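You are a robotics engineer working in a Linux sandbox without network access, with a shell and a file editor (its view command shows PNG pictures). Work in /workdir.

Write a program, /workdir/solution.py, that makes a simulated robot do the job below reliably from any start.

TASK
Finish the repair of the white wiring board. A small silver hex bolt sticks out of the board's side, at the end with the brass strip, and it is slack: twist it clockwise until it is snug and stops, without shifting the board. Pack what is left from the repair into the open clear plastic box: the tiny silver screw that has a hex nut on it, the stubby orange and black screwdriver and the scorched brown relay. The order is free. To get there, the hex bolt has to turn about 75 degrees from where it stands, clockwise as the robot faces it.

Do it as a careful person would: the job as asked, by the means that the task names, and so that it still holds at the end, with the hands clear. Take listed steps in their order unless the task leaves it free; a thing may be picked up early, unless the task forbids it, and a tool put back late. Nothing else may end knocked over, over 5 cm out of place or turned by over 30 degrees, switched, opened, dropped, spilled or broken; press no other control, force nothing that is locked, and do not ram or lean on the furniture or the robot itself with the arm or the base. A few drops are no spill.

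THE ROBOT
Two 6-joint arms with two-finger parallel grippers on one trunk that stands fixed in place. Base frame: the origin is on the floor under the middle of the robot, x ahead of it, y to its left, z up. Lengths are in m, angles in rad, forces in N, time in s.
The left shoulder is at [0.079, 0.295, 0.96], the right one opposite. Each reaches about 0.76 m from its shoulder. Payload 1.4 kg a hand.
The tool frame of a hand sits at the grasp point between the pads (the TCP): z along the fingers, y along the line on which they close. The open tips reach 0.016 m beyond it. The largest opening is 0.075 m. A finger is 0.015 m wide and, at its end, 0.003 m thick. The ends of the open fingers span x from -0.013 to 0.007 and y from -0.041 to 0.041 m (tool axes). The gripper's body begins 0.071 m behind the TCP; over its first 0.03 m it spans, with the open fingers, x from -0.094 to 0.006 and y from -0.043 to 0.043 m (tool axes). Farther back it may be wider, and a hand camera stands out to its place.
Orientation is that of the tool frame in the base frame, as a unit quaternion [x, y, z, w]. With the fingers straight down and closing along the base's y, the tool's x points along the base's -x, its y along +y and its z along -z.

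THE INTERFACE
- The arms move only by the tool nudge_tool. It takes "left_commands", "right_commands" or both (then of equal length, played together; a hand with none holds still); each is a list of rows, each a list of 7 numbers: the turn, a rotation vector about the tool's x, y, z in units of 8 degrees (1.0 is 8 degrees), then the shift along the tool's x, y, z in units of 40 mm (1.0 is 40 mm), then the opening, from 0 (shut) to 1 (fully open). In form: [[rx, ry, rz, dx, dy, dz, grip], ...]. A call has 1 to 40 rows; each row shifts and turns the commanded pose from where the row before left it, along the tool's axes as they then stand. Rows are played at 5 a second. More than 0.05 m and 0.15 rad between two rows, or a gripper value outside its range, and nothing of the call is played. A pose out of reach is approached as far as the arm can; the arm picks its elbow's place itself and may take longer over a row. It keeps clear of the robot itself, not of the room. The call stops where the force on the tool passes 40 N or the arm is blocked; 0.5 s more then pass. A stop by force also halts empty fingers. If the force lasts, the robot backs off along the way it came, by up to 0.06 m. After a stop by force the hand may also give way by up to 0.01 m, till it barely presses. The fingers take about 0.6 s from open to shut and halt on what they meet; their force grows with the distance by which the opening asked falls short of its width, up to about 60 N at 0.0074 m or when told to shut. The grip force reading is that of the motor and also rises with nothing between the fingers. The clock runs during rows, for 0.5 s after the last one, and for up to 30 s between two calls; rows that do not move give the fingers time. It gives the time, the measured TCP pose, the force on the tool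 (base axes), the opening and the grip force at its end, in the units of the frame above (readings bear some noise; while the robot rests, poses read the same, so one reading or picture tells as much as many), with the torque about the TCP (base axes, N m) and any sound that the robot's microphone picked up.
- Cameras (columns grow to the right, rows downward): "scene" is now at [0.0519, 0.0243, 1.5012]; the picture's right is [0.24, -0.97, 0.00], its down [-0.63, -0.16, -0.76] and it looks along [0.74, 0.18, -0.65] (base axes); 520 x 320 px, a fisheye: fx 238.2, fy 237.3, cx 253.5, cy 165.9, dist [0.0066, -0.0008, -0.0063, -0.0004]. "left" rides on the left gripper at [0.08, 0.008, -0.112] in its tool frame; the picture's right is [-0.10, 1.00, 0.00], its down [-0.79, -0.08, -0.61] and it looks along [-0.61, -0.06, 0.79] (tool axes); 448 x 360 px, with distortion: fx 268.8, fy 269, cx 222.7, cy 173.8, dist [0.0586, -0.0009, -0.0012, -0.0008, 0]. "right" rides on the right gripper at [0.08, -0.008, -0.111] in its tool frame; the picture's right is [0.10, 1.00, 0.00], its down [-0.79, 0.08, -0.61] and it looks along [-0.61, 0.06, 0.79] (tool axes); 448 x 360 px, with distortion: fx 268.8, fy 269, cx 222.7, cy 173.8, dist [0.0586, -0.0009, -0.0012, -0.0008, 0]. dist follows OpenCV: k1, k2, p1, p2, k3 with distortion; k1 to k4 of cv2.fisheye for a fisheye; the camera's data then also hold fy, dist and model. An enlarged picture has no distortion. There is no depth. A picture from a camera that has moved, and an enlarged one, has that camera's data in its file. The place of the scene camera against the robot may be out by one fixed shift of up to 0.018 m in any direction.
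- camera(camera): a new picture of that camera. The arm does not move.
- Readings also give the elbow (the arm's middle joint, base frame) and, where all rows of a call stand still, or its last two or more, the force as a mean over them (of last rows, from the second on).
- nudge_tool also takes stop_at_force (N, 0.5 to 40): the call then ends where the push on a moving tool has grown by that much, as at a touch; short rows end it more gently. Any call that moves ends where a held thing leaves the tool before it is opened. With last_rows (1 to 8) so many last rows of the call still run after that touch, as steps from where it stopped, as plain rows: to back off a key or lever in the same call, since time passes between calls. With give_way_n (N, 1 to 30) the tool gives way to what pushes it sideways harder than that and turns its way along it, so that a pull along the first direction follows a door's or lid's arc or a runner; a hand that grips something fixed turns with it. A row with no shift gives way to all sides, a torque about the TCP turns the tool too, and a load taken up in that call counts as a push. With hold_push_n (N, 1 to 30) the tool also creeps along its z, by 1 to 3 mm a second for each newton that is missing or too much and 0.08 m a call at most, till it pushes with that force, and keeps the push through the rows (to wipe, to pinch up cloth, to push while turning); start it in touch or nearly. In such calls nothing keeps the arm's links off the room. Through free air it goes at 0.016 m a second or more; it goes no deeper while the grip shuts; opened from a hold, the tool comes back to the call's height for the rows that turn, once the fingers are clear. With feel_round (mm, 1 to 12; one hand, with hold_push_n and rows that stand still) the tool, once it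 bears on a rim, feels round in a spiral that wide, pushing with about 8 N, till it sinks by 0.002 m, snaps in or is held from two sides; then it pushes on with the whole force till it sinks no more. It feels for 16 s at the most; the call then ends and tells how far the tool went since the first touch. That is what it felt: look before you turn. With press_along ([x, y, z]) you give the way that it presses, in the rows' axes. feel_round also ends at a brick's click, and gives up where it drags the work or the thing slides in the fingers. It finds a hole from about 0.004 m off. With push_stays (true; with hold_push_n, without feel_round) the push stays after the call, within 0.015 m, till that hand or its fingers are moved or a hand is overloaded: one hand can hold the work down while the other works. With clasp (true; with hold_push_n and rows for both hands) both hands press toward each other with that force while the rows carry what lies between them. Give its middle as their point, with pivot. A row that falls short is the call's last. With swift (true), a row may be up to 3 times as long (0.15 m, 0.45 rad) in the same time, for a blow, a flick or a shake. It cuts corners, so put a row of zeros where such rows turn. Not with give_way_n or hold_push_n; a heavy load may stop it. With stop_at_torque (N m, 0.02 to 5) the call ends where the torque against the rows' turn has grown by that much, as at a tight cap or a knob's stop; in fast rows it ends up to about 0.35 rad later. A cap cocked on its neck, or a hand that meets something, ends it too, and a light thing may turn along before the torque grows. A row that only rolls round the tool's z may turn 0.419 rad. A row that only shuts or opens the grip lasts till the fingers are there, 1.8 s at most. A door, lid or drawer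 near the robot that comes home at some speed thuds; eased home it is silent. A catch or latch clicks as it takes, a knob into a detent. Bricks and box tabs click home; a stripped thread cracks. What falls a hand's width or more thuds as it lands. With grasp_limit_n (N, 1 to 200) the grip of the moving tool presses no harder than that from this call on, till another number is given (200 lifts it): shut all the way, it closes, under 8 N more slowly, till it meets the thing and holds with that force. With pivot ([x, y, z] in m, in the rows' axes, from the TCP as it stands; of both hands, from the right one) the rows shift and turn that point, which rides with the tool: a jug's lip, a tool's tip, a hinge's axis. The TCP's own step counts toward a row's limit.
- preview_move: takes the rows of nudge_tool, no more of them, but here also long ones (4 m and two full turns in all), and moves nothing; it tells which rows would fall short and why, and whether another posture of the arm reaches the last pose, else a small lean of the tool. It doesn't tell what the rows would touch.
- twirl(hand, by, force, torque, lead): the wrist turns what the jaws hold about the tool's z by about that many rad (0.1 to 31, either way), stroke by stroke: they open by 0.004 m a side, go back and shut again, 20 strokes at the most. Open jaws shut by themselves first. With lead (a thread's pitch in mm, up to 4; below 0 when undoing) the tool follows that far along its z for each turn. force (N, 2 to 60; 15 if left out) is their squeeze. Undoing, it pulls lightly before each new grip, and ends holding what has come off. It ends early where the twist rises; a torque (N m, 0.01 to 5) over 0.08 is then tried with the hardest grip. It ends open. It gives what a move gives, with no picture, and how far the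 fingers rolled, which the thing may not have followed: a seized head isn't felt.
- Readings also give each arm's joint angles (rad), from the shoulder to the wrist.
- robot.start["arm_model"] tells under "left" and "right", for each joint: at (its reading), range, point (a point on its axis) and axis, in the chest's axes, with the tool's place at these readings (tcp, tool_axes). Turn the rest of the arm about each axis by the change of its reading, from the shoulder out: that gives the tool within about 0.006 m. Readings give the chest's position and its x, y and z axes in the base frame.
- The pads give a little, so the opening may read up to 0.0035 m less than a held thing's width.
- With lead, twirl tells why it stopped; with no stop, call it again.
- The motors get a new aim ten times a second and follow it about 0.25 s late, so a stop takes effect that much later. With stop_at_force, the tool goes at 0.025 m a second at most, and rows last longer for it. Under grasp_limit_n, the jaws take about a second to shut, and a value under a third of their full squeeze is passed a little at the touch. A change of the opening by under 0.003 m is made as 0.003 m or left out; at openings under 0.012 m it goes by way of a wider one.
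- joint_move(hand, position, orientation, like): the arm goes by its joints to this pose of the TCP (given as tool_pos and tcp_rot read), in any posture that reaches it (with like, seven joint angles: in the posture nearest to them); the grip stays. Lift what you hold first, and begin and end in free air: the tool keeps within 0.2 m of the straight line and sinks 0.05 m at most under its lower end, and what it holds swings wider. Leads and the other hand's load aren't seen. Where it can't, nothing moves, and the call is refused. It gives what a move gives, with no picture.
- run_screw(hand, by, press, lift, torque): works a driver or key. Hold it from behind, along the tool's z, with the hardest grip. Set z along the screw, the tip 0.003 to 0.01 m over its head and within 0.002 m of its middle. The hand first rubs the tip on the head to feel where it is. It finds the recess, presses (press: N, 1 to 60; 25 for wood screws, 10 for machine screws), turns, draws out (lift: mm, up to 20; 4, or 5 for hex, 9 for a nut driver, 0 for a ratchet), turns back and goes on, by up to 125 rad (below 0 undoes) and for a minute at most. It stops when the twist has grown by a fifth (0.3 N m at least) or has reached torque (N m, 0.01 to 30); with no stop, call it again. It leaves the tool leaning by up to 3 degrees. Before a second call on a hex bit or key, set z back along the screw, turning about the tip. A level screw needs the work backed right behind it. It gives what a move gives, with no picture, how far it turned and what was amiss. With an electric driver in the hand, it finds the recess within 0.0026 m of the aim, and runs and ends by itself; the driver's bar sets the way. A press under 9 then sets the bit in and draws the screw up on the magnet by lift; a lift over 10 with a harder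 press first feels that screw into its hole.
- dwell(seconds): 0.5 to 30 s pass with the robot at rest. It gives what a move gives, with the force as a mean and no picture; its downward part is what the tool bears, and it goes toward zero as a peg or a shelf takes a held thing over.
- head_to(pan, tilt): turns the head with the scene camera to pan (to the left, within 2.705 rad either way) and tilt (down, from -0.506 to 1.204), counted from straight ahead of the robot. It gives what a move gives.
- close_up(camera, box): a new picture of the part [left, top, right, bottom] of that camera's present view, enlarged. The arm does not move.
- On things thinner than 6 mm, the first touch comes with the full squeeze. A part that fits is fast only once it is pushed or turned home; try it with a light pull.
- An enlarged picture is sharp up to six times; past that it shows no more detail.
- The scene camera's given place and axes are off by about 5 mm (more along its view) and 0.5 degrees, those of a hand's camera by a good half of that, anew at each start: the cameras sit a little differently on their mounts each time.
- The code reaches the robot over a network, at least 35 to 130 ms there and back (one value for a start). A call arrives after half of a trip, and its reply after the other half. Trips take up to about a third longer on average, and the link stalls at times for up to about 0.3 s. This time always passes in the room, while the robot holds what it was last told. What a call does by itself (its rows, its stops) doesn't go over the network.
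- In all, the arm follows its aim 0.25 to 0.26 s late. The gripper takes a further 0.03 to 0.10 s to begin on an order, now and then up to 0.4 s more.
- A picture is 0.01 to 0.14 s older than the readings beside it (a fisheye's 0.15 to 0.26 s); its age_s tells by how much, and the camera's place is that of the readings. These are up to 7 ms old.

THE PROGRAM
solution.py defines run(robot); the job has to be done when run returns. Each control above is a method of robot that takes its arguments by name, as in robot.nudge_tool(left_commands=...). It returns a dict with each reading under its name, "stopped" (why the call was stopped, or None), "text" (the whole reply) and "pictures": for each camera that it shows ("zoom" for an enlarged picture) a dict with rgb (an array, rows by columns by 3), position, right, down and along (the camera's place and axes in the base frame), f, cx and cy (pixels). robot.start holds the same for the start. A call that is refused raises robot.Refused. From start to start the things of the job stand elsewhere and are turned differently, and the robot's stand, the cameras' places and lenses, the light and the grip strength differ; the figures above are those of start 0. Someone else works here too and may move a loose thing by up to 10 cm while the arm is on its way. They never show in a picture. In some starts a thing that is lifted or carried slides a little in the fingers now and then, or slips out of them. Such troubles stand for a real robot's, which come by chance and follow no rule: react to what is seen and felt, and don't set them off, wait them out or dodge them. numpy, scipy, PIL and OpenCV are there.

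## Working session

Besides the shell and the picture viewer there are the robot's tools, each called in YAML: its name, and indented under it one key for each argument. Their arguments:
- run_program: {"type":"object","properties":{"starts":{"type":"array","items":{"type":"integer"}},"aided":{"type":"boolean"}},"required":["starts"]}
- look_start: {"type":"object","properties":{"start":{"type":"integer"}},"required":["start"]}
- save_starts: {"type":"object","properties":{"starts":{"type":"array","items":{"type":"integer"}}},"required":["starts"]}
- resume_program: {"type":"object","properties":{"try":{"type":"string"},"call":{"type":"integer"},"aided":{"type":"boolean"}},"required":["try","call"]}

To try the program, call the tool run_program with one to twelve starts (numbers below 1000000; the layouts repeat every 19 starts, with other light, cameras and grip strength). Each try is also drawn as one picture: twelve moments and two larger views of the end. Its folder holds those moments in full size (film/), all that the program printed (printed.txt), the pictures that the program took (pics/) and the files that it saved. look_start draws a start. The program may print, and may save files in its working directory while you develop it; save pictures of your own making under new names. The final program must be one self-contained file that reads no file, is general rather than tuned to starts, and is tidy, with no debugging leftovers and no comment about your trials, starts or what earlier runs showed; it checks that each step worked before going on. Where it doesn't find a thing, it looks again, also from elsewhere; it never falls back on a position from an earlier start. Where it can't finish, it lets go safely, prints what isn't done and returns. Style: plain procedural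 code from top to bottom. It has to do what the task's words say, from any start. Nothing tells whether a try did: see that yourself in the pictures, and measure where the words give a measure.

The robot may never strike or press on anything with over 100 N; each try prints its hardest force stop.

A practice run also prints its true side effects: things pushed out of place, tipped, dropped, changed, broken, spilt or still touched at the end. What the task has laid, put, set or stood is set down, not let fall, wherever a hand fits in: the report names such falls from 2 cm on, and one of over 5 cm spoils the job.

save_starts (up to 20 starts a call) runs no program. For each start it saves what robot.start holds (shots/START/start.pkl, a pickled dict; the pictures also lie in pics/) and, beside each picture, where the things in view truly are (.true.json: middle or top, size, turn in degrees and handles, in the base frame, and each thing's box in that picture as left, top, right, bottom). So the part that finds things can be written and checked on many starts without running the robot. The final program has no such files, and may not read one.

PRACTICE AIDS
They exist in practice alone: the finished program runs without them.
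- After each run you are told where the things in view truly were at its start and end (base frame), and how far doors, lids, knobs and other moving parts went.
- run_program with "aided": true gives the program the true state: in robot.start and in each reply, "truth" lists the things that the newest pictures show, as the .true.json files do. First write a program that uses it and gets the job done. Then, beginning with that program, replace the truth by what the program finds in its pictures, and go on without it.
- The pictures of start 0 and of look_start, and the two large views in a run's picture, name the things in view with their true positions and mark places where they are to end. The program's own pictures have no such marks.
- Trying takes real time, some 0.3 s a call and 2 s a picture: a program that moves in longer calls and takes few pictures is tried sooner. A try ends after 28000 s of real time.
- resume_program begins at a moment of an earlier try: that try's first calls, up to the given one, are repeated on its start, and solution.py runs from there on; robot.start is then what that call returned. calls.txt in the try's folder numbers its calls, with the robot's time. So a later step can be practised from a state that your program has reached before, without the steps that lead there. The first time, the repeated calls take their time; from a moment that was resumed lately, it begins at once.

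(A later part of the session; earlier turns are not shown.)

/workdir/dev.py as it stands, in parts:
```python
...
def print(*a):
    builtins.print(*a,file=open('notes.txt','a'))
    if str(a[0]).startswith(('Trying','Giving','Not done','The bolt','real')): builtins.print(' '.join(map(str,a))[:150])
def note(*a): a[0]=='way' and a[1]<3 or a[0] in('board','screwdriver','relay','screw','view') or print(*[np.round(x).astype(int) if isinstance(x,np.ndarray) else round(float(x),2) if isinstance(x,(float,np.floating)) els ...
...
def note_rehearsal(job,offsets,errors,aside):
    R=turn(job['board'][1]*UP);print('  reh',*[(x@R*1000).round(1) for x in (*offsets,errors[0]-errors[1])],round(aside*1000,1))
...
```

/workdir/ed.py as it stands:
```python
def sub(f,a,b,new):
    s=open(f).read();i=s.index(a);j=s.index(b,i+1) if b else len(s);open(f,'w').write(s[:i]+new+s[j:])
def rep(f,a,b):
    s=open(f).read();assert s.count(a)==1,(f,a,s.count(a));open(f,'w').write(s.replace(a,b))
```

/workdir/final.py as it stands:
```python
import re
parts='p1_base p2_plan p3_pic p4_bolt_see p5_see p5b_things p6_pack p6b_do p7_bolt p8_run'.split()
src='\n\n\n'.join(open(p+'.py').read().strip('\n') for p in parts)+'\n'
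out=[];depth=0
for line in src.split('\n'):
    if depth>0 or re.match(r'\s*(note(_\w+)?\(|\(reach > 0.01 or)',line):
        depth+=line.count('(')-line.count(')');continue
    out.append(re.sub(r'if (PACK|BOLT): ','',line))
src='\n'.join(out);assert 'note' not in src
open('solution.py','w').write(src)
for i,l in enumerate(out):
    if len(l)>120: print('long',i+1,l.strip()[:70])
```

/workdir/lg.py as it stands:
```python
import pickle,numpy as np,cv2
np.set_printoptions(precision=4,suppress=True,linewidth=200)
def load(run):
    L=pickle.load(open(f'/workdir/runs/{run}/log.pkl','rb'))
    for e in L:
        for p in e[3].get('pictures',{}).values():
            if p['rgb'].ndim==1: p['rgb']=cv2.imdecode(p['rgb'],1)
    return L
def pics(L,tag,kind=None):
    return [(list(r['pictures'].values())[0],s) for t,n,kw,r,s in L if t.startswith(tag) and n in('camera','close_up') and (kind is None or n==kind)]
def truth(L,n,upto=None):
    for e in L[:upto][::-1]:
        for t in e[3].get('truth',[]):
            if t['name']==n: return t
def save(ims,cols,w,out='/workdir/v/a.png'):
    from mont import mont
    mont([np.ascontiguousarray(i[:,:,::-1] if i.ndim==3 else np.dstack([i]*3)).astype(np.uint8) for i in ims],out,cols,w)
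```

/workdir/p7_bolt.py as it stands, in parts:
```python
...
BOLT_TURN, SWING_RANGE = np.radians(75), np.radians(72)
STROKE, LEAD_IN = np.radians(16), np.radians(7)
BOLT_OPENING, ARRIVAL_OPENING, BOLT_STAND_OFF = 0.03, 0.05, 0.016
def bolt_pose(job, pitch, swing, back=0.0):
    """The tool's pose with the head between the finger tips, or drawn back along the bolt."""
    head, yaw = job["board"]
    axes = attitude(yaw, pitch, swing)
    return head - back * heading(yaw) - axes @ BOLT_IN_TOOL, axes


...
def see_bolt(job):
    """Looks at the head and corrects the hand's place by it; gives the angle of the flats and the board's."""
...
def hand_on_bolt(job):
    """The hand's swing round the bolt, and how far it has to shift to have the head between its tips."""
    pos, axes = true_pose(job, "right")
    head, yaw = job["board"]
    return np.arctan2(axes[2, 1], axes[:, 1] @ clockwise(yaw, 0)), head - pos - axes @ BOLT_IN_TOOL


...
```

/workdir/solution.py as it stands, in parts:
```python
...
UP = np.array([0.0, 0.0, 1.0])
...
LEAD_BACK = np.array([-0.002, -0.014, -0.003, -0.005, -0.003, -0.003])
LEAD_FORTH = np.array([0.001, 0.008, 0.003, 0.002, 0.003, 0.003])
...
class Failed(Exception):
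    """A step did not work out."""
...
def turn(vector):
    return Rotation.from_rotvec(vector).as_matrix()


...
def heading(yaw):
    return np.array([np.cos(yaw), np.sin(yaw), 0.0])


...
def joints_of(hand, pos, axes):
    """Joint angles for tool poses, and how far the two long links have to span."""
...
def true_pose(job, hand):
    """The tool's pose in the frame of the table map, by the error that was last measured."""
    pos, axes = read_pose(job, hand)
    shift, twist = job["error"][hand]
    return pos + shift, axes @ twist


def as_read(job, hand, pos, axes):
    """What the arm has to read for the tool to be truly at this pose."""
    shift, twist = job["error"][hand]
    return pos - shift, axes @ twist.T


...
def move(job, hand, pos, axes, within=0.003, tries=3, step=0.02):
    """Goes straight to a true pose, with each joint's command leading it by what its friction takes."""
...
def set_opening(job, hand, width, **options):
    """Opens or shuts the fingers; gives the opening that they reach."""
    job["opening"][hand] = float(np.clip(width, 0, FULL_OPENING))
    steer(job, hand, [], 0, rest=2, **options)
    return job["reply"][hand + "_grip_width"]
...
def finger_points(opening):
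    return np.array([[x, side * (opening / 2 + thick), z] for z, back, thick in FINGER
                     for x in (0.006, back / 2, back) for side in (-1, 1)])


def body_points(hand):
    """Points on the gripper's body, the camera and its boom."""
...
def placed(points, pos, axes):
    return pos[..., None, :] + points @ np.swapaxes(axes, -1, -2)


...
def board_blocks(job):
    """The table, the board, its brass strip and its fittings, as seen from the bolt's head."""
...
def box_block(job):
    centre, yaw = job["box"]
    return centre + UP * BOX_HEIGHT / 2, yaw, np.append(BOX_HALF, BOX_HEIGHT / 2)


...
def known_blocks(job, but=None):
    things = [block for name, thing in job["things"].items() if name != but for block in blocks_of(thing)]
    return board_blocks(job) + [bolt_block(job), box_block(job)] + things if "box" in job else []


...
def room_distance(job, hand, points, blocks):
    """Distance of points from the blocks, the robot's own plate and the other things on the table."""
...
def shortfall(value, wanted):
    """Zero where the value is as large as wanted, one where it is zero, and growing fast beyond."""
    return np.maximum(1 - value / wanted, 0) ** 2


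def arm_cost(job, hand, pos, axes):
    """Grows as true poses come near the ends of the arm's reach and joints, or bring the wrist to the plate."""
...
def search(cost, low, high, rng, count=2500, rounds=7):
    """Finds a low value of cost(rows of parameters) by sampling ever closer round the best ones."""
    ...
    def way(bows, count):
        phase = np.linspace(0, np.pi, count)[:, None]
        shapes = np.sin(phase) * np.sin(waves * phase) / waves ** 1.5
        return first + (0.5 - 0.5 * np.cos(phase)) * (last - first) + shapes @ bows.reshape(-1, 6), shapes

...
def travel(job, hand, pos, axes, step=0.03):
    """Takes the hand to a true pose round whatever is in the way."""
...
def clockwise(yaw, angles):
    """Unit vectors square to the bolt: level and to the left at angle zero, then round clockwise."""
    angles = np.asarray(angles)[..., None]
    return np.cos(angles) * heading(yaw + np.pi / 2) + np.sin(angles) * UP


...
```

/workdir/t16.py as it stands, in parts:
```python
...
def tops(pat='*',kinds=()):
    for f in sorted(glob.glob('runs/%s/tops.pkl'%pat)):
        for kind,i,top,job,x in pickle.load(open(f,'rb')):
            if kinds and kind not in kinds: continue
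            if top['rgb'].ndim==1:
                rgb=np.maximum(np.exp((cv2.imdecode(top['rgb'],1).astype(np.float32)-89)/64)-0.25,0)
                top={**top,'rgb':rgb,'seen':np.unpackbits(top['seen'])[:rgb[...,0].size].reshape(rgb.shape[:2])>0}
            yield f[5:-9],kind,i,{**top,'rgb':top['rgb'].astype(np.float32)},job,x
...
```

run_program:
  starts: [304,305,306,302]
  aided: true

```text
start 304: the program ran to its end; ended at 493 s after 240 calls; force stops 0; side effects: none; picture: runs/025_start304/film.png
truly, at the start (base frame, m): hex bolt middle [0.332, -0.153, 0.714], turned to 75.0 degrees (shut 0.0, open 1800.0); spare screw with nut middle [0.503, 0.115, 0.712], turned 46.0 degrees; lidded parts box middle [0.538, -0.013, 0.735], turned -157.0 degrees; stubby screwdriver middle [0.598, 0.194, 0.721], turned -131.0 degrees; scorched relay middle [0.697, 0.161, 0.716], turned 68.0 degrees; plug-in relay middle [0.394, -0.207, 0.767], turned 179.0 degrees; plug-in relay middle [0.417, -0.208, 0.767], turned 179.0 degrees; plug-in relay middle [0.441, -0.208, 0.767], turned 179.0 degrees; ninth front relay base middle [0.394, -0.207, 0.739], slid to 0.0 (shut 0.0, open 0.0); eighth front relay base middle [0.417, -0.207, 0.739], slid to 0.0 (shut 0.0, open 0.0); yellow wire length middle [0.389, -0.249, 0.744], turned to -0.0 degrees (shut 0.0, open 110.0); seventh front relay base middle [0.441, -0.208, 0.739], slid to 0.0 (shut 0.0, open 0.0); yellow wire length middle [0.382, -0.276, 0.757], turned to 0.0 degrees (shut 0.0, open 110.0); black wire length middle [0.412, -0.249, 0.744], turned to -0.1 degrees (shut 0.0, open 110.0); black wire length middle [0.421, -0.249, 0.744], turned to -0.0 degrees (shut 0.0, open 110.0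); sixth front relay base middle [0.467, -0.208, 0.738], slid to -0.0 (shut 0.0, open 0.0)
truly, at the end (base frame, m): spare screw with nut middle [0.533, -0.02, 0.714], turned -77.0 degrees; lidded parts box middle [0.538, -0.012, 0.735], turned -157.0 degrees; stubby screwdriver middle [0.562, -0.017, 0.725], turned -136.0 degrees; scorched relay middle [0.5, -0.021, 0.72], turned 163.0 degrees
truly, parts that move: hex bolt turns from 0 (shut) to 1800 (open) degrees: 75 at the start, -0 to 75 on the way, -0 at the end; ninth front relay base slides from 0 (shut) to 0 (open) mm: 0 at the start, 0 to 0 on the way, 0 at the end; eighth front relay base slides from 0 (shut) to 0 (open) mm: 0 at the start, 0 to 0 on the way, 0 at the end; yellow wire length turns from 0 (shut) to 110 (open) degrees: -0 at the start, -0 to -0 on the way, -0 at the end; seventh front relay base slides from 0 (shut) to 0 (open) mm: 0 at the start, 0 to 0 on the way, 0 at the end; yellow wire length turns from 0 (shut) to 110 (open) degrees: 0 at the start, 0 to 0 on the way, 0 at the end; black wire length turns from 0 (shut) to 110 (open) degrees: -0.1 at the start, -0.1 to -0.1 on the way, -0.1 at the end; black wire length turns from 0 (shut) to 110 (open) degrees: -0 at the start, -0 to -0 on the way, -0 at the end
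The bolt is snug and the three things are in the box.
real s 1485 {'nudge': 1294, 'close': 96, 'head_': 2, 'dwell': 7}

start 305: the program ran to its end; ended at 537 s after 244 calls; force stops 0; side effects: none; picture: runs/025_start305/film.png
truly, at the start (base frame, m): hex bolt middle [0.307, -0.17, 0.714], turned to 75.0 degrees (shut 0.0, open 1800.0); spare screw with nut middle [0.506, 0.192, 0.712], turned -177.0 degrees; lidded parts box middle [0.51, -0.037, 0.735], turned -173.0 degrees; stubby screwdriver middle [0.577, 0.149, 0.721], turned -151.0 degrees; scorched relay middle [0.687, 0.126, 0.716], turned 65.0 degrees; yellow wire length middle [0.358, -0.329, 0.767], turned to 0.0 degrees (shut 0.0, open 110.0); board wire middle [0.384, -0.343, 0.77], turned 176.0 degrees; board wire middle [0.377, -0.321, 0.761], turned 176.0 degrees; short clear terminal cover middle [0.38, -0.354, 0.75], turned 176.0 degrees; eighth rear relay base middle [0.352, -0.338, 0.738], slid to -0.0 (shut 0.0, open 0.0); yellow wire length middle [0.417, -0.327, 0.771], turned to -0.0 degrees (shut 0.0, open 110.0); yellow wire length middle [0.351, -0.295, 0.757], turned to 0.0 degrees (shut 0.0, open 110.0); black wire length middle [0.401, -0.324, 0.762], turned to -0.0 degrees (shut 0.0, open 110.0); plug-in relay middle [0.437, -0.344, 0.767], turned 176.0 degrees; black wire length middle [0.374, -0.297, 0.753], turned to -0.0 degrees (shut 0.0, open 110.0); black wire length middle [0.381, -0.304, 0.744], turned to 0.0 degrees (shut 0.0, open 110.0)
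truly, at the end (base frame, m): spare screw with nut middle [0.521, -0.044, 0.714], turned -33.0 degrees; lidded parts box middle [0.51, -0.038, 0.735], turned -173.0 degrees; stubby screwdriver middle [0.534, -0.053, 0.725], turned -155.0 degrees; scorched relay middle [0.485, -0.046, 0.72], turned 130.0 degrees
truly, parts that move: hex bolt turns from 0 (shut) to 1800 (open) degrees: 75 at the start, -0 to 75 on the way, -0 at the end; yellow wire length turns from 0 (shut) to 110 (open) degrees: 0 at the start, 0 to 0 on the way, 0 at the end; eighth rear relay base slides from 0 (shut) to 0 (open) mm: -0 at the start, -0 to -0 on the way, -0 at the end; yellow wire length turns from 0 (shut) to 110 (open) degrees: -0 at the start, -0 to -0 on the way, -0 at the end; yellow wire length turns from 0 (shut) to 110 (open) degrees: 0 at the start, 0 to 0 on the way, 0 at the end; black wire length turns from 0 (shut) to 110 (open) degrees: -0 at the start, -0 to -0 on the way, -0 at the end; black wire length turns from 0 (shut) to 110 (open) degrees: -0 at the start, -0 to -0 on the way, -0 at the end; black wire length turns from 0 (shut) to 110 (open) degrees: 0 at the start, 0 to 0 on the way, 0 at the end
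Trying again, as the rim of the box does not show where it was
The bolt is snug and the three things are in the box.
real s 1473 {'nudge': 1274, 'close': 90, 'head_': 2, 'dwell': 14}

start 306: the program ran to its end; ended at 523 s after 234 calls; force stops 0; side effects: none; picture: runs/025_start306/film.png
truly, at the start (base frame, m): hex bolt middle [0.326, -0.23, 0.714], turned to 75.0 degrees (shut 0.0, open 1800.0); spare screw with nut middle [0.531, 0.093, 0.712], turned -87.0 degrees; lidded parts box middle [0.579, -0.11, 0.735], turned 167.0 degrees; stubby screwdriver middle [0.607, 0.041, 0.721], turned -141.0 degrees; scorched relay middle [0.711, 0.06, 0.716], turned 64.0 degrees; plug-in relay middle [0.385, -0.288, 0.767], turned 175.0 degrees; plug-in relay middle [0.408, -0.29, 0.767], turned 175.0 degrees; plug-in relay middle [0.431, -0.292, 0.767], turned 175.0 degrees; ninth front relay base middle [0.385, -0.287, 0.739], slid to 0.0 (shut 0.0, open 0.0); eighth front relay base middle [0.408, -0.289, 0.739], slid to 0.0 (shut 0.0, open 0.0); seventh front relay base middle [0.431, -0.291, 0.739], slid to 0.0 (shut 0.0, open 0.0); yellow wire length middle [0.377, -0.329, 0.744], turned to -0.0 degrees (shut 0.0, open 110.0); black wire length middle [0.4, -0.331, 0.744], turned to -0.1 degrees (shut 0.0, open 110.0); yellow wire length middle [0.368, -0.356, 0.757], turned to 0.0 degrees (shut 0.0, open 110.0); black wire length middle [0.409, -0.331, 0.744], turned to -0.0 degrees (shut 0.0, open 110.0); sixth front relay base middle [0.457, -0.294, 0.738], slid to -0.0 (shut 0.0, open 0.0)
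truly, at the end (base frame, m): hex bolt middle [0.326, -0.231, 0.714], turned to -0.0 degrees (shut 0.0, open 1800.0); lidded parts box middle [0.57, -0.109, 0.735], turned 170.0 degrees; stubby screwdriver middle [0.588, -0.1, 0.725], turned 146.0 degrees; scorched relay middle [0.558, -0.121, 0.72], turned -179.0 degrees
truly, parts that move: hex bolt turns from 0 (shut) to 1800 (open) degrees: 75 at the start, -0 to 75 on the way, -0 at the end; ninth front relay base slides from 0 (shut) to 0 (open) mm: 0 at the start, 0 to 0 on the way, 0 at the end; eighth front relay base slides from 0 (shut) to 0 (open) mm: 0 at the start, 0 to 0 on the way, 0 at the end; seventh front relay base slides from 0 (shut) to 0 (open) mm: 0 at the start, 0 to 0 on the way, 0 at the end; yellow wire length turns from 0 (shut) to 110 (open) degrees: -0 at the start, -0 to -0 on the way, -0 at the end; black wire length turns from 0 (shut) to 110 (open) degrees: -0.1 at the start, -0.1 to -0.1 on the way, -0.1 at the end; yellow wire length turns from 0 (shut) to 110 (open) degrees: 0 at the start, 0 to 0 on the way, 0 at the end; black wire length turns from 0 (shut) to 110 (open) degrees: -0 at the start, -0 to -0 on the way, -0 at the end
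The bolt is snug and the three things are in the box.
real s 1775 {'nudge': 1589, 'close': 93, 'head_': 1, 'dwell': 8}

start 302: the program ran to its end; ended at 490 s after 238 calls; force stops 0; side effects: none; picture: runs/025_start302/film.png
truly, at the start (base frame, m): hex bolt middle [0.376, 0.093, 0.714], turned to 75.0 degrees (shut 0.0, open 1800.0); spare screw with nut middle [0.282, 0.425, 0.712], turned -160.0 degrees; lidded parts box middle [0.413, 0.35, 0.735], turned 8.0 degrees; stubby screwdriver middle [0.31, 0.523, 0.721], turned -1.0 degrees; scorched relay middle [0.394, 0.574, 0.716], turned 115.0 degrees; plug-in relay middle [0.457, 0.101, 0.767], turned -134.0 degrees; plug-in relay middle [0.473, 0.118, 0.767], turned -134.0 degrees; ninth front relay base middle [0.457, 0.101, 0.739], slid to 0.0 (shut 0.0, open 0.0); yellow wire length middle [0.484, 0.069, 0.744], turned to -0.0 degrees (shut 0.0, open 110.0); yellow wire length middle [0.5, 0.045, 0.757], turned to 0.0 degrees (shut 0.0, open 110.0); plug-in relay middle [0.49, 0.135, 0.767], turned -134.0 degrees; eighth front relay base middle [0.473, 0.118, 0.739], slid to 0.0 (shut 0.0, open 0.0); black wire length middle [0.5, 0.086, 0.744], turned to -0.1 degrees (shut 0.0, open 110.0); black wire length middle [0.516, 0.062, 0.753], turned to -0.0 degrees (shut 0.0, open 110.0); yellow wire length middle [0.53, 0.029, 0.767], turned to 0.0 degrees (shut 0.0, open 110.0); black wire length middle [0.506, 0.092, 0.744], turned to -0.0 degrees (shut 0.0, open 110.0)
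truly, at the end (base frame, m): hex bolt middle [0.376, 0.093, 0.714], turned to -0.0 degrees (shut 0.0, open 1800.0); spare screw with nut middle [0.444, 0.364, 0.714], turned -81.0 degrees; lidded parts box middle [0.414, 0.351, 0.735], turned 9.0 degrees; stubby screwdriver middle [0.392, 0.346, 0.725], turned 8.0 degrees; scorched relay middle [0.421, 0.363, 0.728], turned -86.0 degrees; lid middle [0.033, 0.597, 0.723], turned 136.0 degrees; tester dial middle [0.205, 0.78, 0.757], turned to 0.0 degrees (shut 0.0, open 80.0); plug-in relay middle [0.132, 0.843, 0.718], turned 96.0 degrees; nine volt battery middle [0.062, 0.924, 0.715], turned 140.0 degrees; plug-in relay middle [0.157, 0.872, 0.718], turned 96.0 degrees; tester relay base middle [0.266, 0.769, 0.76], slid to 0.0 (shut 0.0, open 0.0); spares tray middle [0.123, 0.906, 0.717], turned 136.0 degrees; nine volt battery middle [0.255, 0.829, 0.773], turned 136.0 degrees
truly, parts that move: hex bolt turns from 0 (shut) to 1800 (open) degrees: 75 at the start, -0 to 75 on the way, -0 at the end; ninth front relay base slides from 0 (shut) to 0 (open) mm: 0 at the start, 0 to 0 on the way, 0 at the end; yellow wire length turns from 0 (shut) to 110 (open) degrees: -0 at the start, -1.4 to -0 on the way, -1.4 at the end; yellow wire length turns from 0 (shut) to 110 (open) degrees: 0 at the start, 0 to 0 on the way, 0 at the end; eighth front relay base slides from 0 (shut) to 0 (open) mm: 0 at the start, 0 to 0 on the way, 0 at the end; black wire length turns from 0 (shut) to 110 (open) degrees: -0.1 at the start, -0.3 to -0.1 on the way, -0.3 at the end; black wire length turns from 0 (shut) to 110 (open) degrees: -0 at the start, -0.1 to -0 on the way, -0.1 at the end; yellow wire length turns from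 0 (shut) to 110 (open) degrees: 0 at the start, 0 to 0 on the way, 0 at the end
Trying again, as the screwdriver does not show where it was
The bolt is snug and the three things are in the box.
real s 1554 {'nudge': 1350, 'close': 95, 'head_': 3, 'dwell': 11}
```

```bash
cd /workdir && cp clean_v1.py solution.py; sed -n '/swing plan/,$p' runs/025_start304/notes.txt; echo; sed -n '1,22p' runs/025_start305/notes.txt; echo;  sed -n '1,14p' runs/025_start302/notes.txt
```

```text
swing plan [ 39 -68 -62]
bolt seen 0.01 [46 -7 -1] 0.01
bolt seen 0.02 [15 -8 12] 0.74
bolt seen 0.01 [17 -8 11] 0.79
bolt seen 0.01 [-4 -4 -3] 0.76
  reh [2.9 4.3 2.3] [0.3 1.2 0.8] [-3.5 -3.1 -2.1] 0.1
  reh [-1.5 -0.2 -1.1] [ 1.9  1.2 -0.7] [-1.9 -3.5 -1.8] 1.2
sw -45 fl 14 st 16 gain 23.8 sum 23.8 off [1.7 0.1 0. ] 51.0 [0. 0. 0.]
  reh [2.3 0.5 2.4] [-1.4  0.9  1. ] [-3.8 -2.6 -2.5] 0.1
sw -30 fl 30 st 16 gain 15.3 sum 39.2 off [-0.2  0.8  1.1] 35.4 [ 0. -1.  0.]
  reh [ 3.6 -0.5  3.7] [ 0.6 -0.4 -0.3] [-2.7 -0.7 -3.6] 0.1
  reh [-1.2 -0.6 -1.7] [0.5 1.3 2.9] [-2.5 -1.  -3.6] 0.3
sw -14 fl 46 st 16 gain 16.8 sum 56.0 off [1.  1.1 3.3] 18.7 [ 0. -1.  0.]
  reh [ 4.  -1.7  3.9] [-1.2  0.2 -1. ] [-1.7  0.7 -2.7] 0.4
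  reh [ 0.5 -0.7  0.2] [-0.1 -0.1 -0.6] [-2.   0.7 -3.7] 0.1
sw 2 fl 2 st 16 gain 16.1 sum 72.1 off [ 0.3  0.7 -0.2] 2.8 [ 0. -1.  0.]
bolt seen 0.01 [-45  15  16] -0.1
bolt seen 0.02 [ 5  1 10] 0.71
bolt seen 0.01 [6 1 9] 0.74
bolt seen 0.01 [ 26 -13   0] -0.14
bolt seen 0.02 [ 6  5 13] 0.69
bolt seen 0.01 [ 9  4 12] 0.77
  reh [-6.7  1.1 -7.4] [ -6.7  -3.3 -10.6] [-2.7 -3.2 -2.5] 7.3
  reh [-2.3 -2.2 -2.7] [-0.6 -0.6  0.9] [-2.5 -3.2 -2.4] 1.0
sw -49 fl 5 st 9 gain 2.6 sum 74.7 off [-0.4  0.6  0.5] 0.0 [ 0. -1.  0.]
  reh [2.6 2.9 1.4] [-0.3 -1.3 -1.1] [-3.4 -2.9 -2.6] 0.2
sw -49 fl 5 st 7 gain -0.2 sum 74.4 off [-0.8 -1.  -1.1] -0.0 [ 0. -1.  0.]
survey -11.64 [ 314 -154   -1] box [524 -14  23] 1.04
lumps []
things screwdriver [571  -4 222] 0.69
The bolt is snug and the three things are in the box.
real s 1485 {'nudge': 1294, 'close': 96, 'head_': 2, 'dwell': 7}

mount left [ 1 -1 -1] 0.83
mount right [ 4  0 -4] 0.88
survey -2.84 [ 294 -163   -4] box [503 -35   6] 1.04
lumps [81]
things screwdriver [594 162 207] 0.75 relay [683 131 252] 0.81 screw [504 194   0] 0.0
grasp plan screwdriver [ 2  0 16 -8 -1  8] 0.73
locate [86 86 86] [-4  2 -2] [ 3  0 -1]
 saw 0.7 [ 0 -2 -1]
locate [94 94 94] [-4  4 -1] [ 3  1 -1]
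 saw 0.73 [1 3 1]
  at [-0.8 -0.3  0.3] [-0.  0. -0.] [1.0, 0.5, 1.8] 0.0519 #32
grip 35.6
release plan [34 -3 12 16 19 -5] 0.61
locate [100 100 100] [-6  8 -7] [ 3 -1 -2]
 saw 0.25 [   9 -114  -40]
Trying again, as the rim of the box does not show where it was
survey -2.84 [ 294 -163   -4] box [503 -35   6] 1.04
lumps [81]
things relay [684 131 251] 0.81 screw [504 194   0] 0.0
release plan [34 -3 12 16 19 -5] 0.61
locate [99 99 99] [-7  9 -4] [ 3 -1 -2]
 saw 0.31 [-1  1  0]

mount left [-2  0  3] 0.88
mount right [-1  4  2] 0.83
survey -8.15 [362  75  46] box [404 336   9] 1.05
lumps [61]
things screwdriver [278 509  -8] 0.72 relay [382 560 301] 0.75 screw [276 411   0] 0.0
grasp plan screwdriver [ 0 -1 25  0 -2  8] 0.32
locate [89 90 90] [-10 -11   0] [ 1 -2 -1]
 saw 0.43 [ 1 -1  6]
locate [92 92 93] [-10 -11   2] [ 1 -1 -1]
 saw 0.03 [-10  10   3]
Trying again, as the screwdriver does not show where it was
survey -8.15 [362  75  46] box [404 336   9] 1.05
lumps [62]
things screwdriver [219 536 -12] 0.74 relay [381 560 303] 0.75 screw [276 411   0] 0.0
```

View /workdir/runs/025_start305/shots.jpg

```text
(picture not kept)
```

```bash
cd /workdir
cp p7_bolt.py p7_bolt.v1; cp p6b_do.py p6b_do.v1; sed -n 36,125p p7_bolt.py; for r in runs/02[125]_*; do echo -n "$r: "; sed -n '/swing plan/,/reh/p' $r/notes.txt 2>/dev/null| grep -v reh | tr '\n' ';' | sed 's/bolt seen//g'; echo; done
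```

```text
def see_bolt(job):
    """Looks at the head and corrects the hand's place by it; gives the angle of the flats and the board's."""
    head, yaw = job["board"]
    guess = head
    for reach in (0.008, 0.022, 0.008, 0.035, 0.008):
        view = look(job, "right", guess, 66 + 3000 * reach)
        seen, flats, sureness = find_hexagon(view, guess, yaw, reach, job["rng"])
        (reach > 0.01 or sureness < 0.5 or np.linalg.norm(head - seen) > 0.006) and note('bolt seen', reach, (head - seen) * 1000, sureness)
        if reach < 0.01 and sureness > 0.36:
            shift, twist = job["error"]["right"]
            job["error"]["right"] = shift + head - seen, twist
            return flats, board_slope(view, seen, yaw, job["rng"])
        guess = seen if reach > 0.01 else head
    raise Failed("the bolt's head is not in the hand camera's picture")


def hand_on_bolt(job):
    """The hand's swing round the bolt, and how far it has to shift to have the head between its tips."""
    pos, axes = true_pose(job, "right")
    head, yaw = job["board"]
    return np.arctan2(axes[2, 1], axes[:, 1] @ clockwise(yaw, 0)), head - pos - axes @ BOLT_IN_TOOL


def swing_round(job, pitch, swings, first=np.zeros(3), last=np.zeros(3)):
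    """Swings the hand round the bolt through these angles, short of the head by an offset that runs from first to last.

    Each joint's command leads it by the lag that it showed when it last moved that way with the fingers open.
    """
    marks = [hand_on_bolt(job)[0], *swings]
    path = np.concatenate([np.linspace(a, b, int(abs(b - a) / 0.05) + 3)[1:] for a, b in zip(marks, marks[1:])])
    pos, axes = bolt_pose(job, pitch, path)
    wanted = joints_of("right", *as_read(job, "right", pos - np.linspace(first, last, len(path) + 1)[1:], axes))[0]
    forth = np.diff(wanted, axis=0, prepend=[joints_of("right", *read_pose(job, "right"))[0]]) > 0
    steer(job, "right", zip(*poses_of("right", wanted + np.where(forth, *job["leads"]))), 0.04, rest=3)
    if job["opening"]["right"]:
        lag = joints_of("right", *job["command"]["right"])[0] - joints_of("right", *read_pose(job, "right"))[0]
        job["leads"] = np.where([forth[-1], ~forth[-1]], np.clip(lag, -0.04, 0.04), job["leads"])


def rehearse(job, pitch, start):
    """Goes through a stroke with open fingers till they stay centred on the head; gives the offsets for the stroke."""
    end, offsets = start + STROKE, {}
    errors = dict.fromkeys((end, start), job["error"]["right"])
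    for retries in range(7):
        for swing in errors:
            job["error"]["right"] = errors[swing]
            swing_round(job, pitch, [start - LEAD_IN, swing])
            see_bolt(job)
            errors[swing], offsets[swing] = job["error"]["right"], hand_on_bolt(job)[1]
        aside = abs(offsets[start] @ true_pose(job, "right")[1][:, 1])
        note_rehearsal(job, list(offsets.values()), [e[0] for e in errors.values()], aside)
        worst = max(aside, np.linalg.norm(offsets[start]) / 2.5, np.linalg.norm(offsets[end]) / 4)
        if worst < 0.0012 + 0.0004 * retries:
            return offsets[start], offsets[start] + errors[end][0] - errors[start][0]
    raise Failed("the fingers do not stay centred on the bolt")


def measure_turn(job):
    """Looks at the head; gives the angle of its flats and by how much it has turned since the last time."""
    flats, slope = see_bolt(job)
    gain = wrapped(flats - slope - job.get("flats", flats - slope), SIXTH, -SIXTH / 4)
    job["flats"], job["turned"] = flats - slope, job["turned"] + gain
    return flats, gain


def ratchet(job, pitch, low):
    """Turns the bolt in short strokes, so as not to drag the board, till it no longer follows the fingers."""
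    flats, stalls = measure_turn(job)[0], 0
    for _ in range(14):
        parallel = wrapped(flats, SIXTH, low + LEAD_IN - 0.2)
        start = max(parallel, low + LEAD_IN)
        first, last = rehearse(job, pitch, start)
        stroke = min(max(BOLT_TURN - job["turned"] - start + parallel, 0) + 0.11, STROKE)
        set_opening(job, "right", 0.0, grasp_limit_n=22 + 15 * stalls)
        gripped = 0.004 < job["reply"]["right_grip_width"] < 0.014
        if gripped:
            swing_round(job, pitch, [start + stroke], first, first + (last - first) * stroke / STROKE)
        set_opening(job, "right", BOLT_OPENING)
        flats, gain = measure_turn(job)
        note_bolt(job, hand_on_bolt(job)[0], flats, stroke, gain, job["turned"], hand_on_bolt(job)[1])
        stalls += gripped and gain < 0.035
        if gripped and gain < 0.035 and (job["turned"] > BOLT_TURN - 0.1 or stalls == 3):
            job["snug"] = job["turned"] > BOLT_TURN - 0.25
            return
    raise Failed("the bolt has not come to its stop")


def turn_bolt(job):
    """Takes the right hand to the bolt, turns it till it stops, and draws back the same way."""
runs/021_start200: swing plan [ 45 -29   7] 0.0; 0.01 [-1 -8 -4] 0.52;
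runs/021_start201: swing plan [ 48 -49 -12] 0.01;
runs/021_start202: swing plan [ 36 -68 -62] 3.67; 0.01 [2 2 9] 0.92; 0.01 [2 2 7] 0.92;
runs/021_start203: swing plan [ 44 -27  11] 0.01; 0.01 [22 11  3] -0.08; 0.02 [-7 19 16] 0.66; 0.01 [-7 20 16] 0.73;
runs/021_start204: swing plan [ 45 -26  11] 0.01;
runs/021_start205: swing plan [ 44 -25  13] 0.01;
runs/021_start206: swing plan [ 51 -53 -17] 0.02; 0.01 [12  0  5] 0.21; 0.02 [-6 21  5] 0.15; 0.01 [-6 21  5] 0.25; 0.04 [ 11 -29  -8] 0.55; 0.01 [ 14 -26  -8] 0.73;
runs/021_start207: swing plan [ 46 -36  -1] 0.0; 0.01 [ 8 14 -6] 0.11; 0.02 [  8 -13 -18] 0.31; 0.01 [  9 -12 -18] 0.43;
runs/022_start208: swing plan [ 46 -36   0] 0.0; 0.01 [-6  2  8] 0.69;
runs/022_start209: 
runs/022_start210: swing plan [ 35 -68 -61] 5.95; 0.01 [ 29 -12  -9] 0.04; 0.02 [ -5 -10   3] 0.8; 0.01 [ -4 -10   2] 0.84;
runs/022_start211: 
runs/022_start212: swing plan [ 46 -36   0] 0.0; 0.01 [-5  2  6] 0.68;
runs/022_start213: swing plan [ 46 -36  -1] 0.0; 0.01 [ 0 -5 -3] 0.67;
runs/022_start214: swing plan [ 39 -68 -60] 0.46;
runs/022_start215: swing plan [ 33 -62 -62] 1.14;
runs/022_start216: swing plan [ 44 -24  10] 0.01;
runs/022_start217: swing plan [ 37 -68 -62] 1.98; 0.01 [ 4 -5 -2] 0.6;
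runs/022_start218: swing plan [ 44 -29   9] 0.0;
runs/022_start225: swing plan [ 49 -46 -11] 0.01;
runs/025_start302: swing plan [ 46 -36   0]; 0.01 [ 9 11 -5] 0.22; 0.02 [  7 -16 -17] 0.43; 0.01 [  9 -15 -17] 0.55;
runs/025_start304: swing plan [ 39 -68 -62]; 0.01 [46 -7 -1] 0.01; 0.02 [15 -8 12] 0.74; 0.01 [17 -8 11] 0.79; 0.01 [-4 -4 -3] 0.76;
runs/025_start305: swing plan [ 36 -68 -61];
runs/025_start306: swing plan [ 29 -67 -50]; 0.01 [ 25 -22  -7] 0.02; 0.02 [ -4 -14  20] 0.73; 0.01 [  0 -15  18] 0.87;
```

```bash
cd /workdir && python3 - <<'E'
import glob,json,cv2,numpy as np
from lg import save
fs=[f for f in sorted(glob.glob('runs/024_start306/pics/*_zoom.json')) if json.load(open(f))['position'][1]<-0.14 and json.load(open(f))['position'][0]<0.33 and json.load(open(f))['position'][2]<0.9]
print(len(fs))
ims=[]
for f in fs[:21]:
    im=cv2.imread(f[:-4]+'png')[...,::-1].copy();cv2.putText(im,f.split('/')[-1][:3],(5,40),0,1.4,(255,255,0),3);ims.append(im)
save(ims,7,220)
print([f.split('/')[-1][:3] for f in fs])
E
```

```text
35
['179', '180', '181', '182', '183', '207', '208', '209', '210', '211', '215', '218', '220', '222', '224', '228', '231', '233', '235', '237', '241', '244', '246', '250', '252', '254', '259', '261', '263', '265', '267', '272', '274', '276', '280']
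```

View /workdir/v/a.png

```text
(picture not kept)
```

```bash
cd /workdir && cat ed.py; sed -n 1,35p p7_bolt.py; sed -n 123,170p p7_bolt.py; diff p7_bolt.py p7_bolt.v1 && echo same
```

```text
def sub(f,a,b,new):
    s=open(f).read();i=s.index(a);j=s.index(b,i+1) if b else len(s);open(f,'w').write(s[:i]+new+s[j:])
def rep(f,a,b):
    s=open(f).read();assert s.count(a)==1,(f,a,s.count(a));open(f,'w').write(s.replace(a,b))
# ---------------------------------------------------------------- the bolt

BOLT_IN_TOOL = np.array([-0.001, 0.0, 0.007])
BOLT_TURN, SWING_RANGE = np.radians(75), np.radians(72)
STROKE, LEAD_IN = np.radians(16), np.radians(7)
BOLT_OPENING, ARRIVAL_OPENING, BOLT_STAND_OFF = 0.03, 0.05, 0.016


def bolt_pose(job, pitch, swing, back=0.0):
    """The tool's pose with the head between the finger tips, or drawn back along the bolt."""
    head, yaw = job["board"]
    axes = attitude(yaw, pitch, swing)
    return head - back * heading(yaw) - axes @ BOLT_IN_TOOL, axes


def plan_swing(job):
    """The tool's pitch, the start of its range of swing round the bolt, and the best swing to arrive with."""
    blocks = board_blocks(job) + [box_block(job)]

    def strain(pitch, swing, back, opening, room):
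        pos, axes = bolt_pose(job, pitch, swing, back)
        fingers = room_distance(job, "right", placed(finger_points(opening), pos, axes), blocks)
        body = room_distance(job, "right", placed(body_points("right"), pos, axes), blocks)
        return arm_cost(job, "right", pos, axes) + 4 * shortfall(fingers, 0.008) + 4 * shortfall(body, room)

    def cost(rows):
        pitch, low, part = rows.T
        total = sum(strain(pitch, low + SWING_RANGE * share / 5, 0.0, BOLT_OPENING, 0.016) for share in range(6))
        total += strain(pitch, low + SWING_RANGE * part, BOLT_STAND_OFF, ARRIVAL_OPENING, 0.045)
        return total + (pitch - 0.8) ** 2 + 0.2 * (low + SWING_RANGE / 2) ** 2 + 0.05 * (part - 0.5) ** 2

    pitch, low, part = search(cost, [0.5, -1.35, 0.0], [1.0, 0.0, 1.0], job["rng"], 600)[0]
    note('swing plan', np.degrees([pitch, low, low + SWING_RANGE * part]))
    return pitch, low, low + SWING_RANGE * part


def turn_bolt(job):
    """Takes the right hand to the bolt, turns it till it stops, and draws back the same way."""
    pitch, low, swing = plan_swing(job)
    before, axes = bolt_pose(job, pitch, swing, BOLT_STAND_OFF)
    above = before + [max(0.38 - before[0], 0.0), 0.0, 0.1]
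    job["leads"] = np.array([LEAD_FORTH, LEAD_BACK])
    set_opening(job, "right", ARRIVAL_OPENING)
    travel(job, "right", above, axes)
    try:
        travel(job, "right", before, axes, step=0.015)
        see_bolt(job)
        move(job, "right", before, axes, tries=2)
        set_opening(job, "right", BOLT_OPENING)
        move(job, "right", *bolt_pose(job, pitch, swing, 0.003), tries=1)
        ratchet(job, pitch, low)
    finally:
        set_opening(job, "right", BOLT_OPENING)
        swing_round(job, pitch, [swing], hand_on_bolt(job)[1], 0.008 * heading(job["board"][1]))
        move(job, "right", before, axes, tries=2)
        travel(job, "right", above, axes, step=0.015)


def tighten_bolt(job):
    """Turns the bolt, starting from what the left hand has learnt about the map, and tries again if need be."""
    job["error"]["right"] = job["error"]["left"][0], np.eye(3)
    for _ in range(3):
        survey(job)
        job.setdefault("board before", job["board"])
        try:
            turn_bolt(job)
        except Failed as trouble:
            print("Trying again, as", trouble)
        park(job, "right")
        if job["snug"]:
            break
same
```

```bash
cd /workdir && python3 - <<'E'
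from ed import *
f='p7_bolt.py'
sub(f,'def plan_swing(job):','    pitch, low, part = search(','''def bolt_strain(job, pos, axes, opening, blocks, finger_room, body_room):
    """Grows as poses of the right hand come near the arm's limits, or nearer to the blocks than is wanted."""
    fingers = room_distance(job, "right", placed(finger_points(opening), pos, axes), blocks)
    body = room_distance(job, "right", placed(body_points("right"), pos, axes), blocks)
    return arm_cost(job, "right", pos, axes) + 4 * shortfall(fingers, finger_room) + 4 * shortfall(body, body_room)


def plan_swing(job):
    """The tool's pitch, the start of its range of swing round the bolt, and the best swing to arrive with."""
    blocks = board_blocks(job) + [box_block(job)]

    def cost(rows):
        pitch, low, part = rows.T
        poses = [bolt_pose(job, pitch, low + SWING_RANGE * share / 5) for share in range(6)]
        arrival = bolt_pose(job, pitch, low + SWING_RANGE * part, BOLT_STAND_OFF)
        total = sum(bolt_strain(job, *pose, BOLT_OPENING, blocks, 0.008, 0.016) for pose in poses)
        total += bolt_strain(job, *arrival, ARRIVAL_OPENING, blocks, 0.008, 0.045)
        return total + (pitch - 0.8) ** 2 + 0.2 * (low + SWING_RANGE / 2) ** 2 + 0.05 * (part - 0.5) ** 2

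''')
# hand_on_bolt goes before see_bolt
s=open(f).read();i=s.index('def hand_on_bolt');j=s.index('def swing_round');blk=s[i:j];s=s[:i]+s[j:];k=s.index('def see_bolt');open(f,'w').write(s[:k]+blk+s[k:])
rep(f,'''    """Looks at the head and corrects the hand's place by it; gives the angle of the flats and the board's."""
    head, yaw = job["board"]
    guess = head
''','''    """Looks at the head and books the hand's error at this swing; gives the angle of the flats and the board's."""
    head, yaw = job["board"]
    guess, swing = head, hand_on_bolt(job)[0]
''')
rep(f,'''            shift, twist = job["error"]["right"]
            job["error"]["right"] = shift + head - seen, twist
''','''            job["shifts"] = {near: shift for near, shift in job["shifts"].items() if abs(near - swing) > 0.7 * STROKE}
            job["shifts"][swing] = job["error"]["right"][0] + head - seen
            job["error"]["right"] = job["shifts"][swing], np.eye(3)
''')
rep(f,'def swing_round(','''def first_look(job, pos, axes):
    """Finds the head from near a pose, with room for the hand's unknown error; if need be from several places."""
    def cost(shifts, liked):
        strain = bolt_strain(job, pos + shifts, axes, ARRIVAL_OPENING, known_blocks(job), 0.04, 0.04)
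        return strain + 100 * ((shifts - liked) ** 2).sum(1)

    for liked in [np.zeros(3), *(0.03 * clockwise(job["board"][1], [0.5 * np.pi, 0.0, np.pi]))]:
        shift = search(lambda shifts: cost(shifts, liked), [-0.025, -0.025, 0.0], [0.025] * 3, job["rng"], 600)[0]
        note('first look', shift @ turn(job["board"][1] * UP) * 1000)
        travel(job, "right", pos + shift, axes, step=0.015)
        try:
            return see_bolt(job)
        except Failed as trouble:
            print("Looking again, as", trouble)
    raise Failed("the bolt does not show from anywhere near it")


def swing_round(''')
rep(f,'''    wanted = joints_of("right", *as_read(job, "right", pos - np.linspace(first, last, len(path) + 1)[1:], axes))[0]
''','''    known = sorted(job["shifts"])
    shifts = np.transpose([np.interp(path, known, [job["shifts"][swing][i] for swing in known]) for i in range(3)])
    job["error"]["right"] = shifts[-1], np.eye(3)
    wanted = joints_of("right", pos - shifts - np.linspace(first, last, len(path) + 1)[1:], axes)[0]
''')
sub(f,'def rehearse(','def measure_turn','''def swing_by_stages(job, pitch, swing):
    """Takes the open fingers round the head with a look at each stage, as the hand's error changes on the way."""
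    now = hand_on_bolt(job)[0]
    for stage in np.linspace(now, swing, round(abs(swing - now) / STROKE) + 1)[1:]:
        swing_round(job, pitch, [stage])
        see_bolt(job)
        note('  stage', np.degrees(stage), hand_on_bolt(job)[1] @ true_pose(job, "right")[1] * 1000)


def rehearse(job, pitch, start):
    """Goes through a stroke with open fingers till they stay centred on the head; gives the offset that is left."""
    end, offsets = start + STROKE, {}
    for retries in range(7):
        for swing in (end, start):
            swing_round(job, pitch, [start - LEAD_IN, swing])
            see_bolt(job)
            offsets[swing] = hand_on_bolt(job)[1]
        aside = abs(offsets[start] @ true_pose(job, "right")[1][:, 1])
        note_rehearsal(job, list(offsets.values()), list(job["shifts"].values())[-2:], aside)
        worst = max(aside, np.linalg.norm(offsets[start]) / 2.5, np.linalg.norm(offsets[end]) / 4)
        if worst < 0.0012 + 0.0004 * retries:
            return offsets[start]
    raise Failed("the fingers do not stay centred on the bolt")


''')
rep(f,'''        first, last = rehearse(job, pitch, start)
''','''        swing_by_stages(job, pitch, start)
        offset = rehearse(job, pitch, start)
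''')
rep(f,'[start + stroke], first, first + (last - first) * stroke / STROKE)','[start + stroke], offset, offset)')
rep(f,'''    job["leads"] = np.array([LEAD_FORTH, LEAD_BACK])
''','''    job["leads"], job["shifts"] = np.array([LEAD_FORTH, LEAD_BACK]), {}
''')
rep(f,'''    try:
        travel(job, "right", before, axes, step=0.015)
''','''    try:
        first_look(job, before, axes)
        travel(job, "right", before, axes, step=0.015)
''')
rep(f,'''        set_opening(job, "right", BOLT_OPENING)
        swing_round(job, pitch, [swing], hand_on_bolt(job)[1], 0.008 * heading(job["board"][1]))
        move(job, "right", before, axes, tries=2)
''','''        if job["shifts"]:
            set_opening(job, "right", BOLT_OPENING)
            swing_round(job, pitch, [swing], hand_on_bolt(job)[1], 0.008 * heading(job["board"][1]))
            move(job, "right", before, axes, tries=2)
''')
rep('dev.py',"('Trying',","('Trying','Looking',")
E
python3 final.py; cp solution.py cand.py; cp clean_v1.py solution.py
cat > t50.py <<'E'
# first-look poses in all layouts
import pickle,glob,numpy as np,cand as S
for r in sorted(glob.glob('runs/02[125]_*/tops.pkl')):
    T=pickle.load(open(r,'rb'));st=[t for t in T if t[0]=='survey'][-1][3]
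    job={**st,'rng':np.random.default_rng(0),'clutter':np.ones(S.MAP_SHAPE),'things':{}}
    job['error']['right']=job['error']['left'][0],np.eye(3)
    pitch,low,swing=S.plan_swing(job);pos,axes=S.bolt_pose(job,pitch,swing,S.BOLT_STAND_OFF)
    out=[]
    for liked in [np.zeros(3), *(0.03 * S.clockwise(job["board"][1], [0.5 * np.pi, 0.0, np.pi]))]:
        c=lambda s:S.bolt_strain(job,pos+s,axes,.05,S.known_blocks(job),.04,.04)+100*((s-liked)**2).sum(1)
        out.append(S.search(c,[-.025,-.025,0],[.025]*3,job['rng'],600)[0])
    d=lambda s:[round(1000*float(S.room_distance(job,'right',S.placed(p,pos+s,axes),S.known_blocks(job)))) for p in(S.finger_points(.05),S.body_points('right'))]+[round(float(S.arm_cost(job,'right',pos+s,axes)),2)]
    print(int(r.split('start')[1][:3])%19,np.degrees([pitch,swing]).round(),*[(s@S.turn(job['board'][1]*S.UP)*1000).round().astype(int) for s in out],d(0*out[0]),d(out[0]))
E
python3 t50.py
```

```text
17 [46.  0.] [-27   0   0] [-23   0  25] [-30   6   0] [-29  -6   0] [23, 80, 0.0] [39, 80, 0.0]
0 [ 39. -62.] [-22   3   0] [-22   2   0] [-22  25   0] [-22  -5   0] [19, 32, 0.0] [32, 32, 0.0]
1 [ 37. -61.] [-7 12  6] [-7 12  6] [-8 24  5] [-7 10  5] [17, 31, 0.0] [25, 26, 0.01]
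2 [ 29. -62.] [-27  23   0] [-27  23   0] [-27  23   0] [-25  -4   0] [7, 10, 0.0] [20, 10, 0.0]
```

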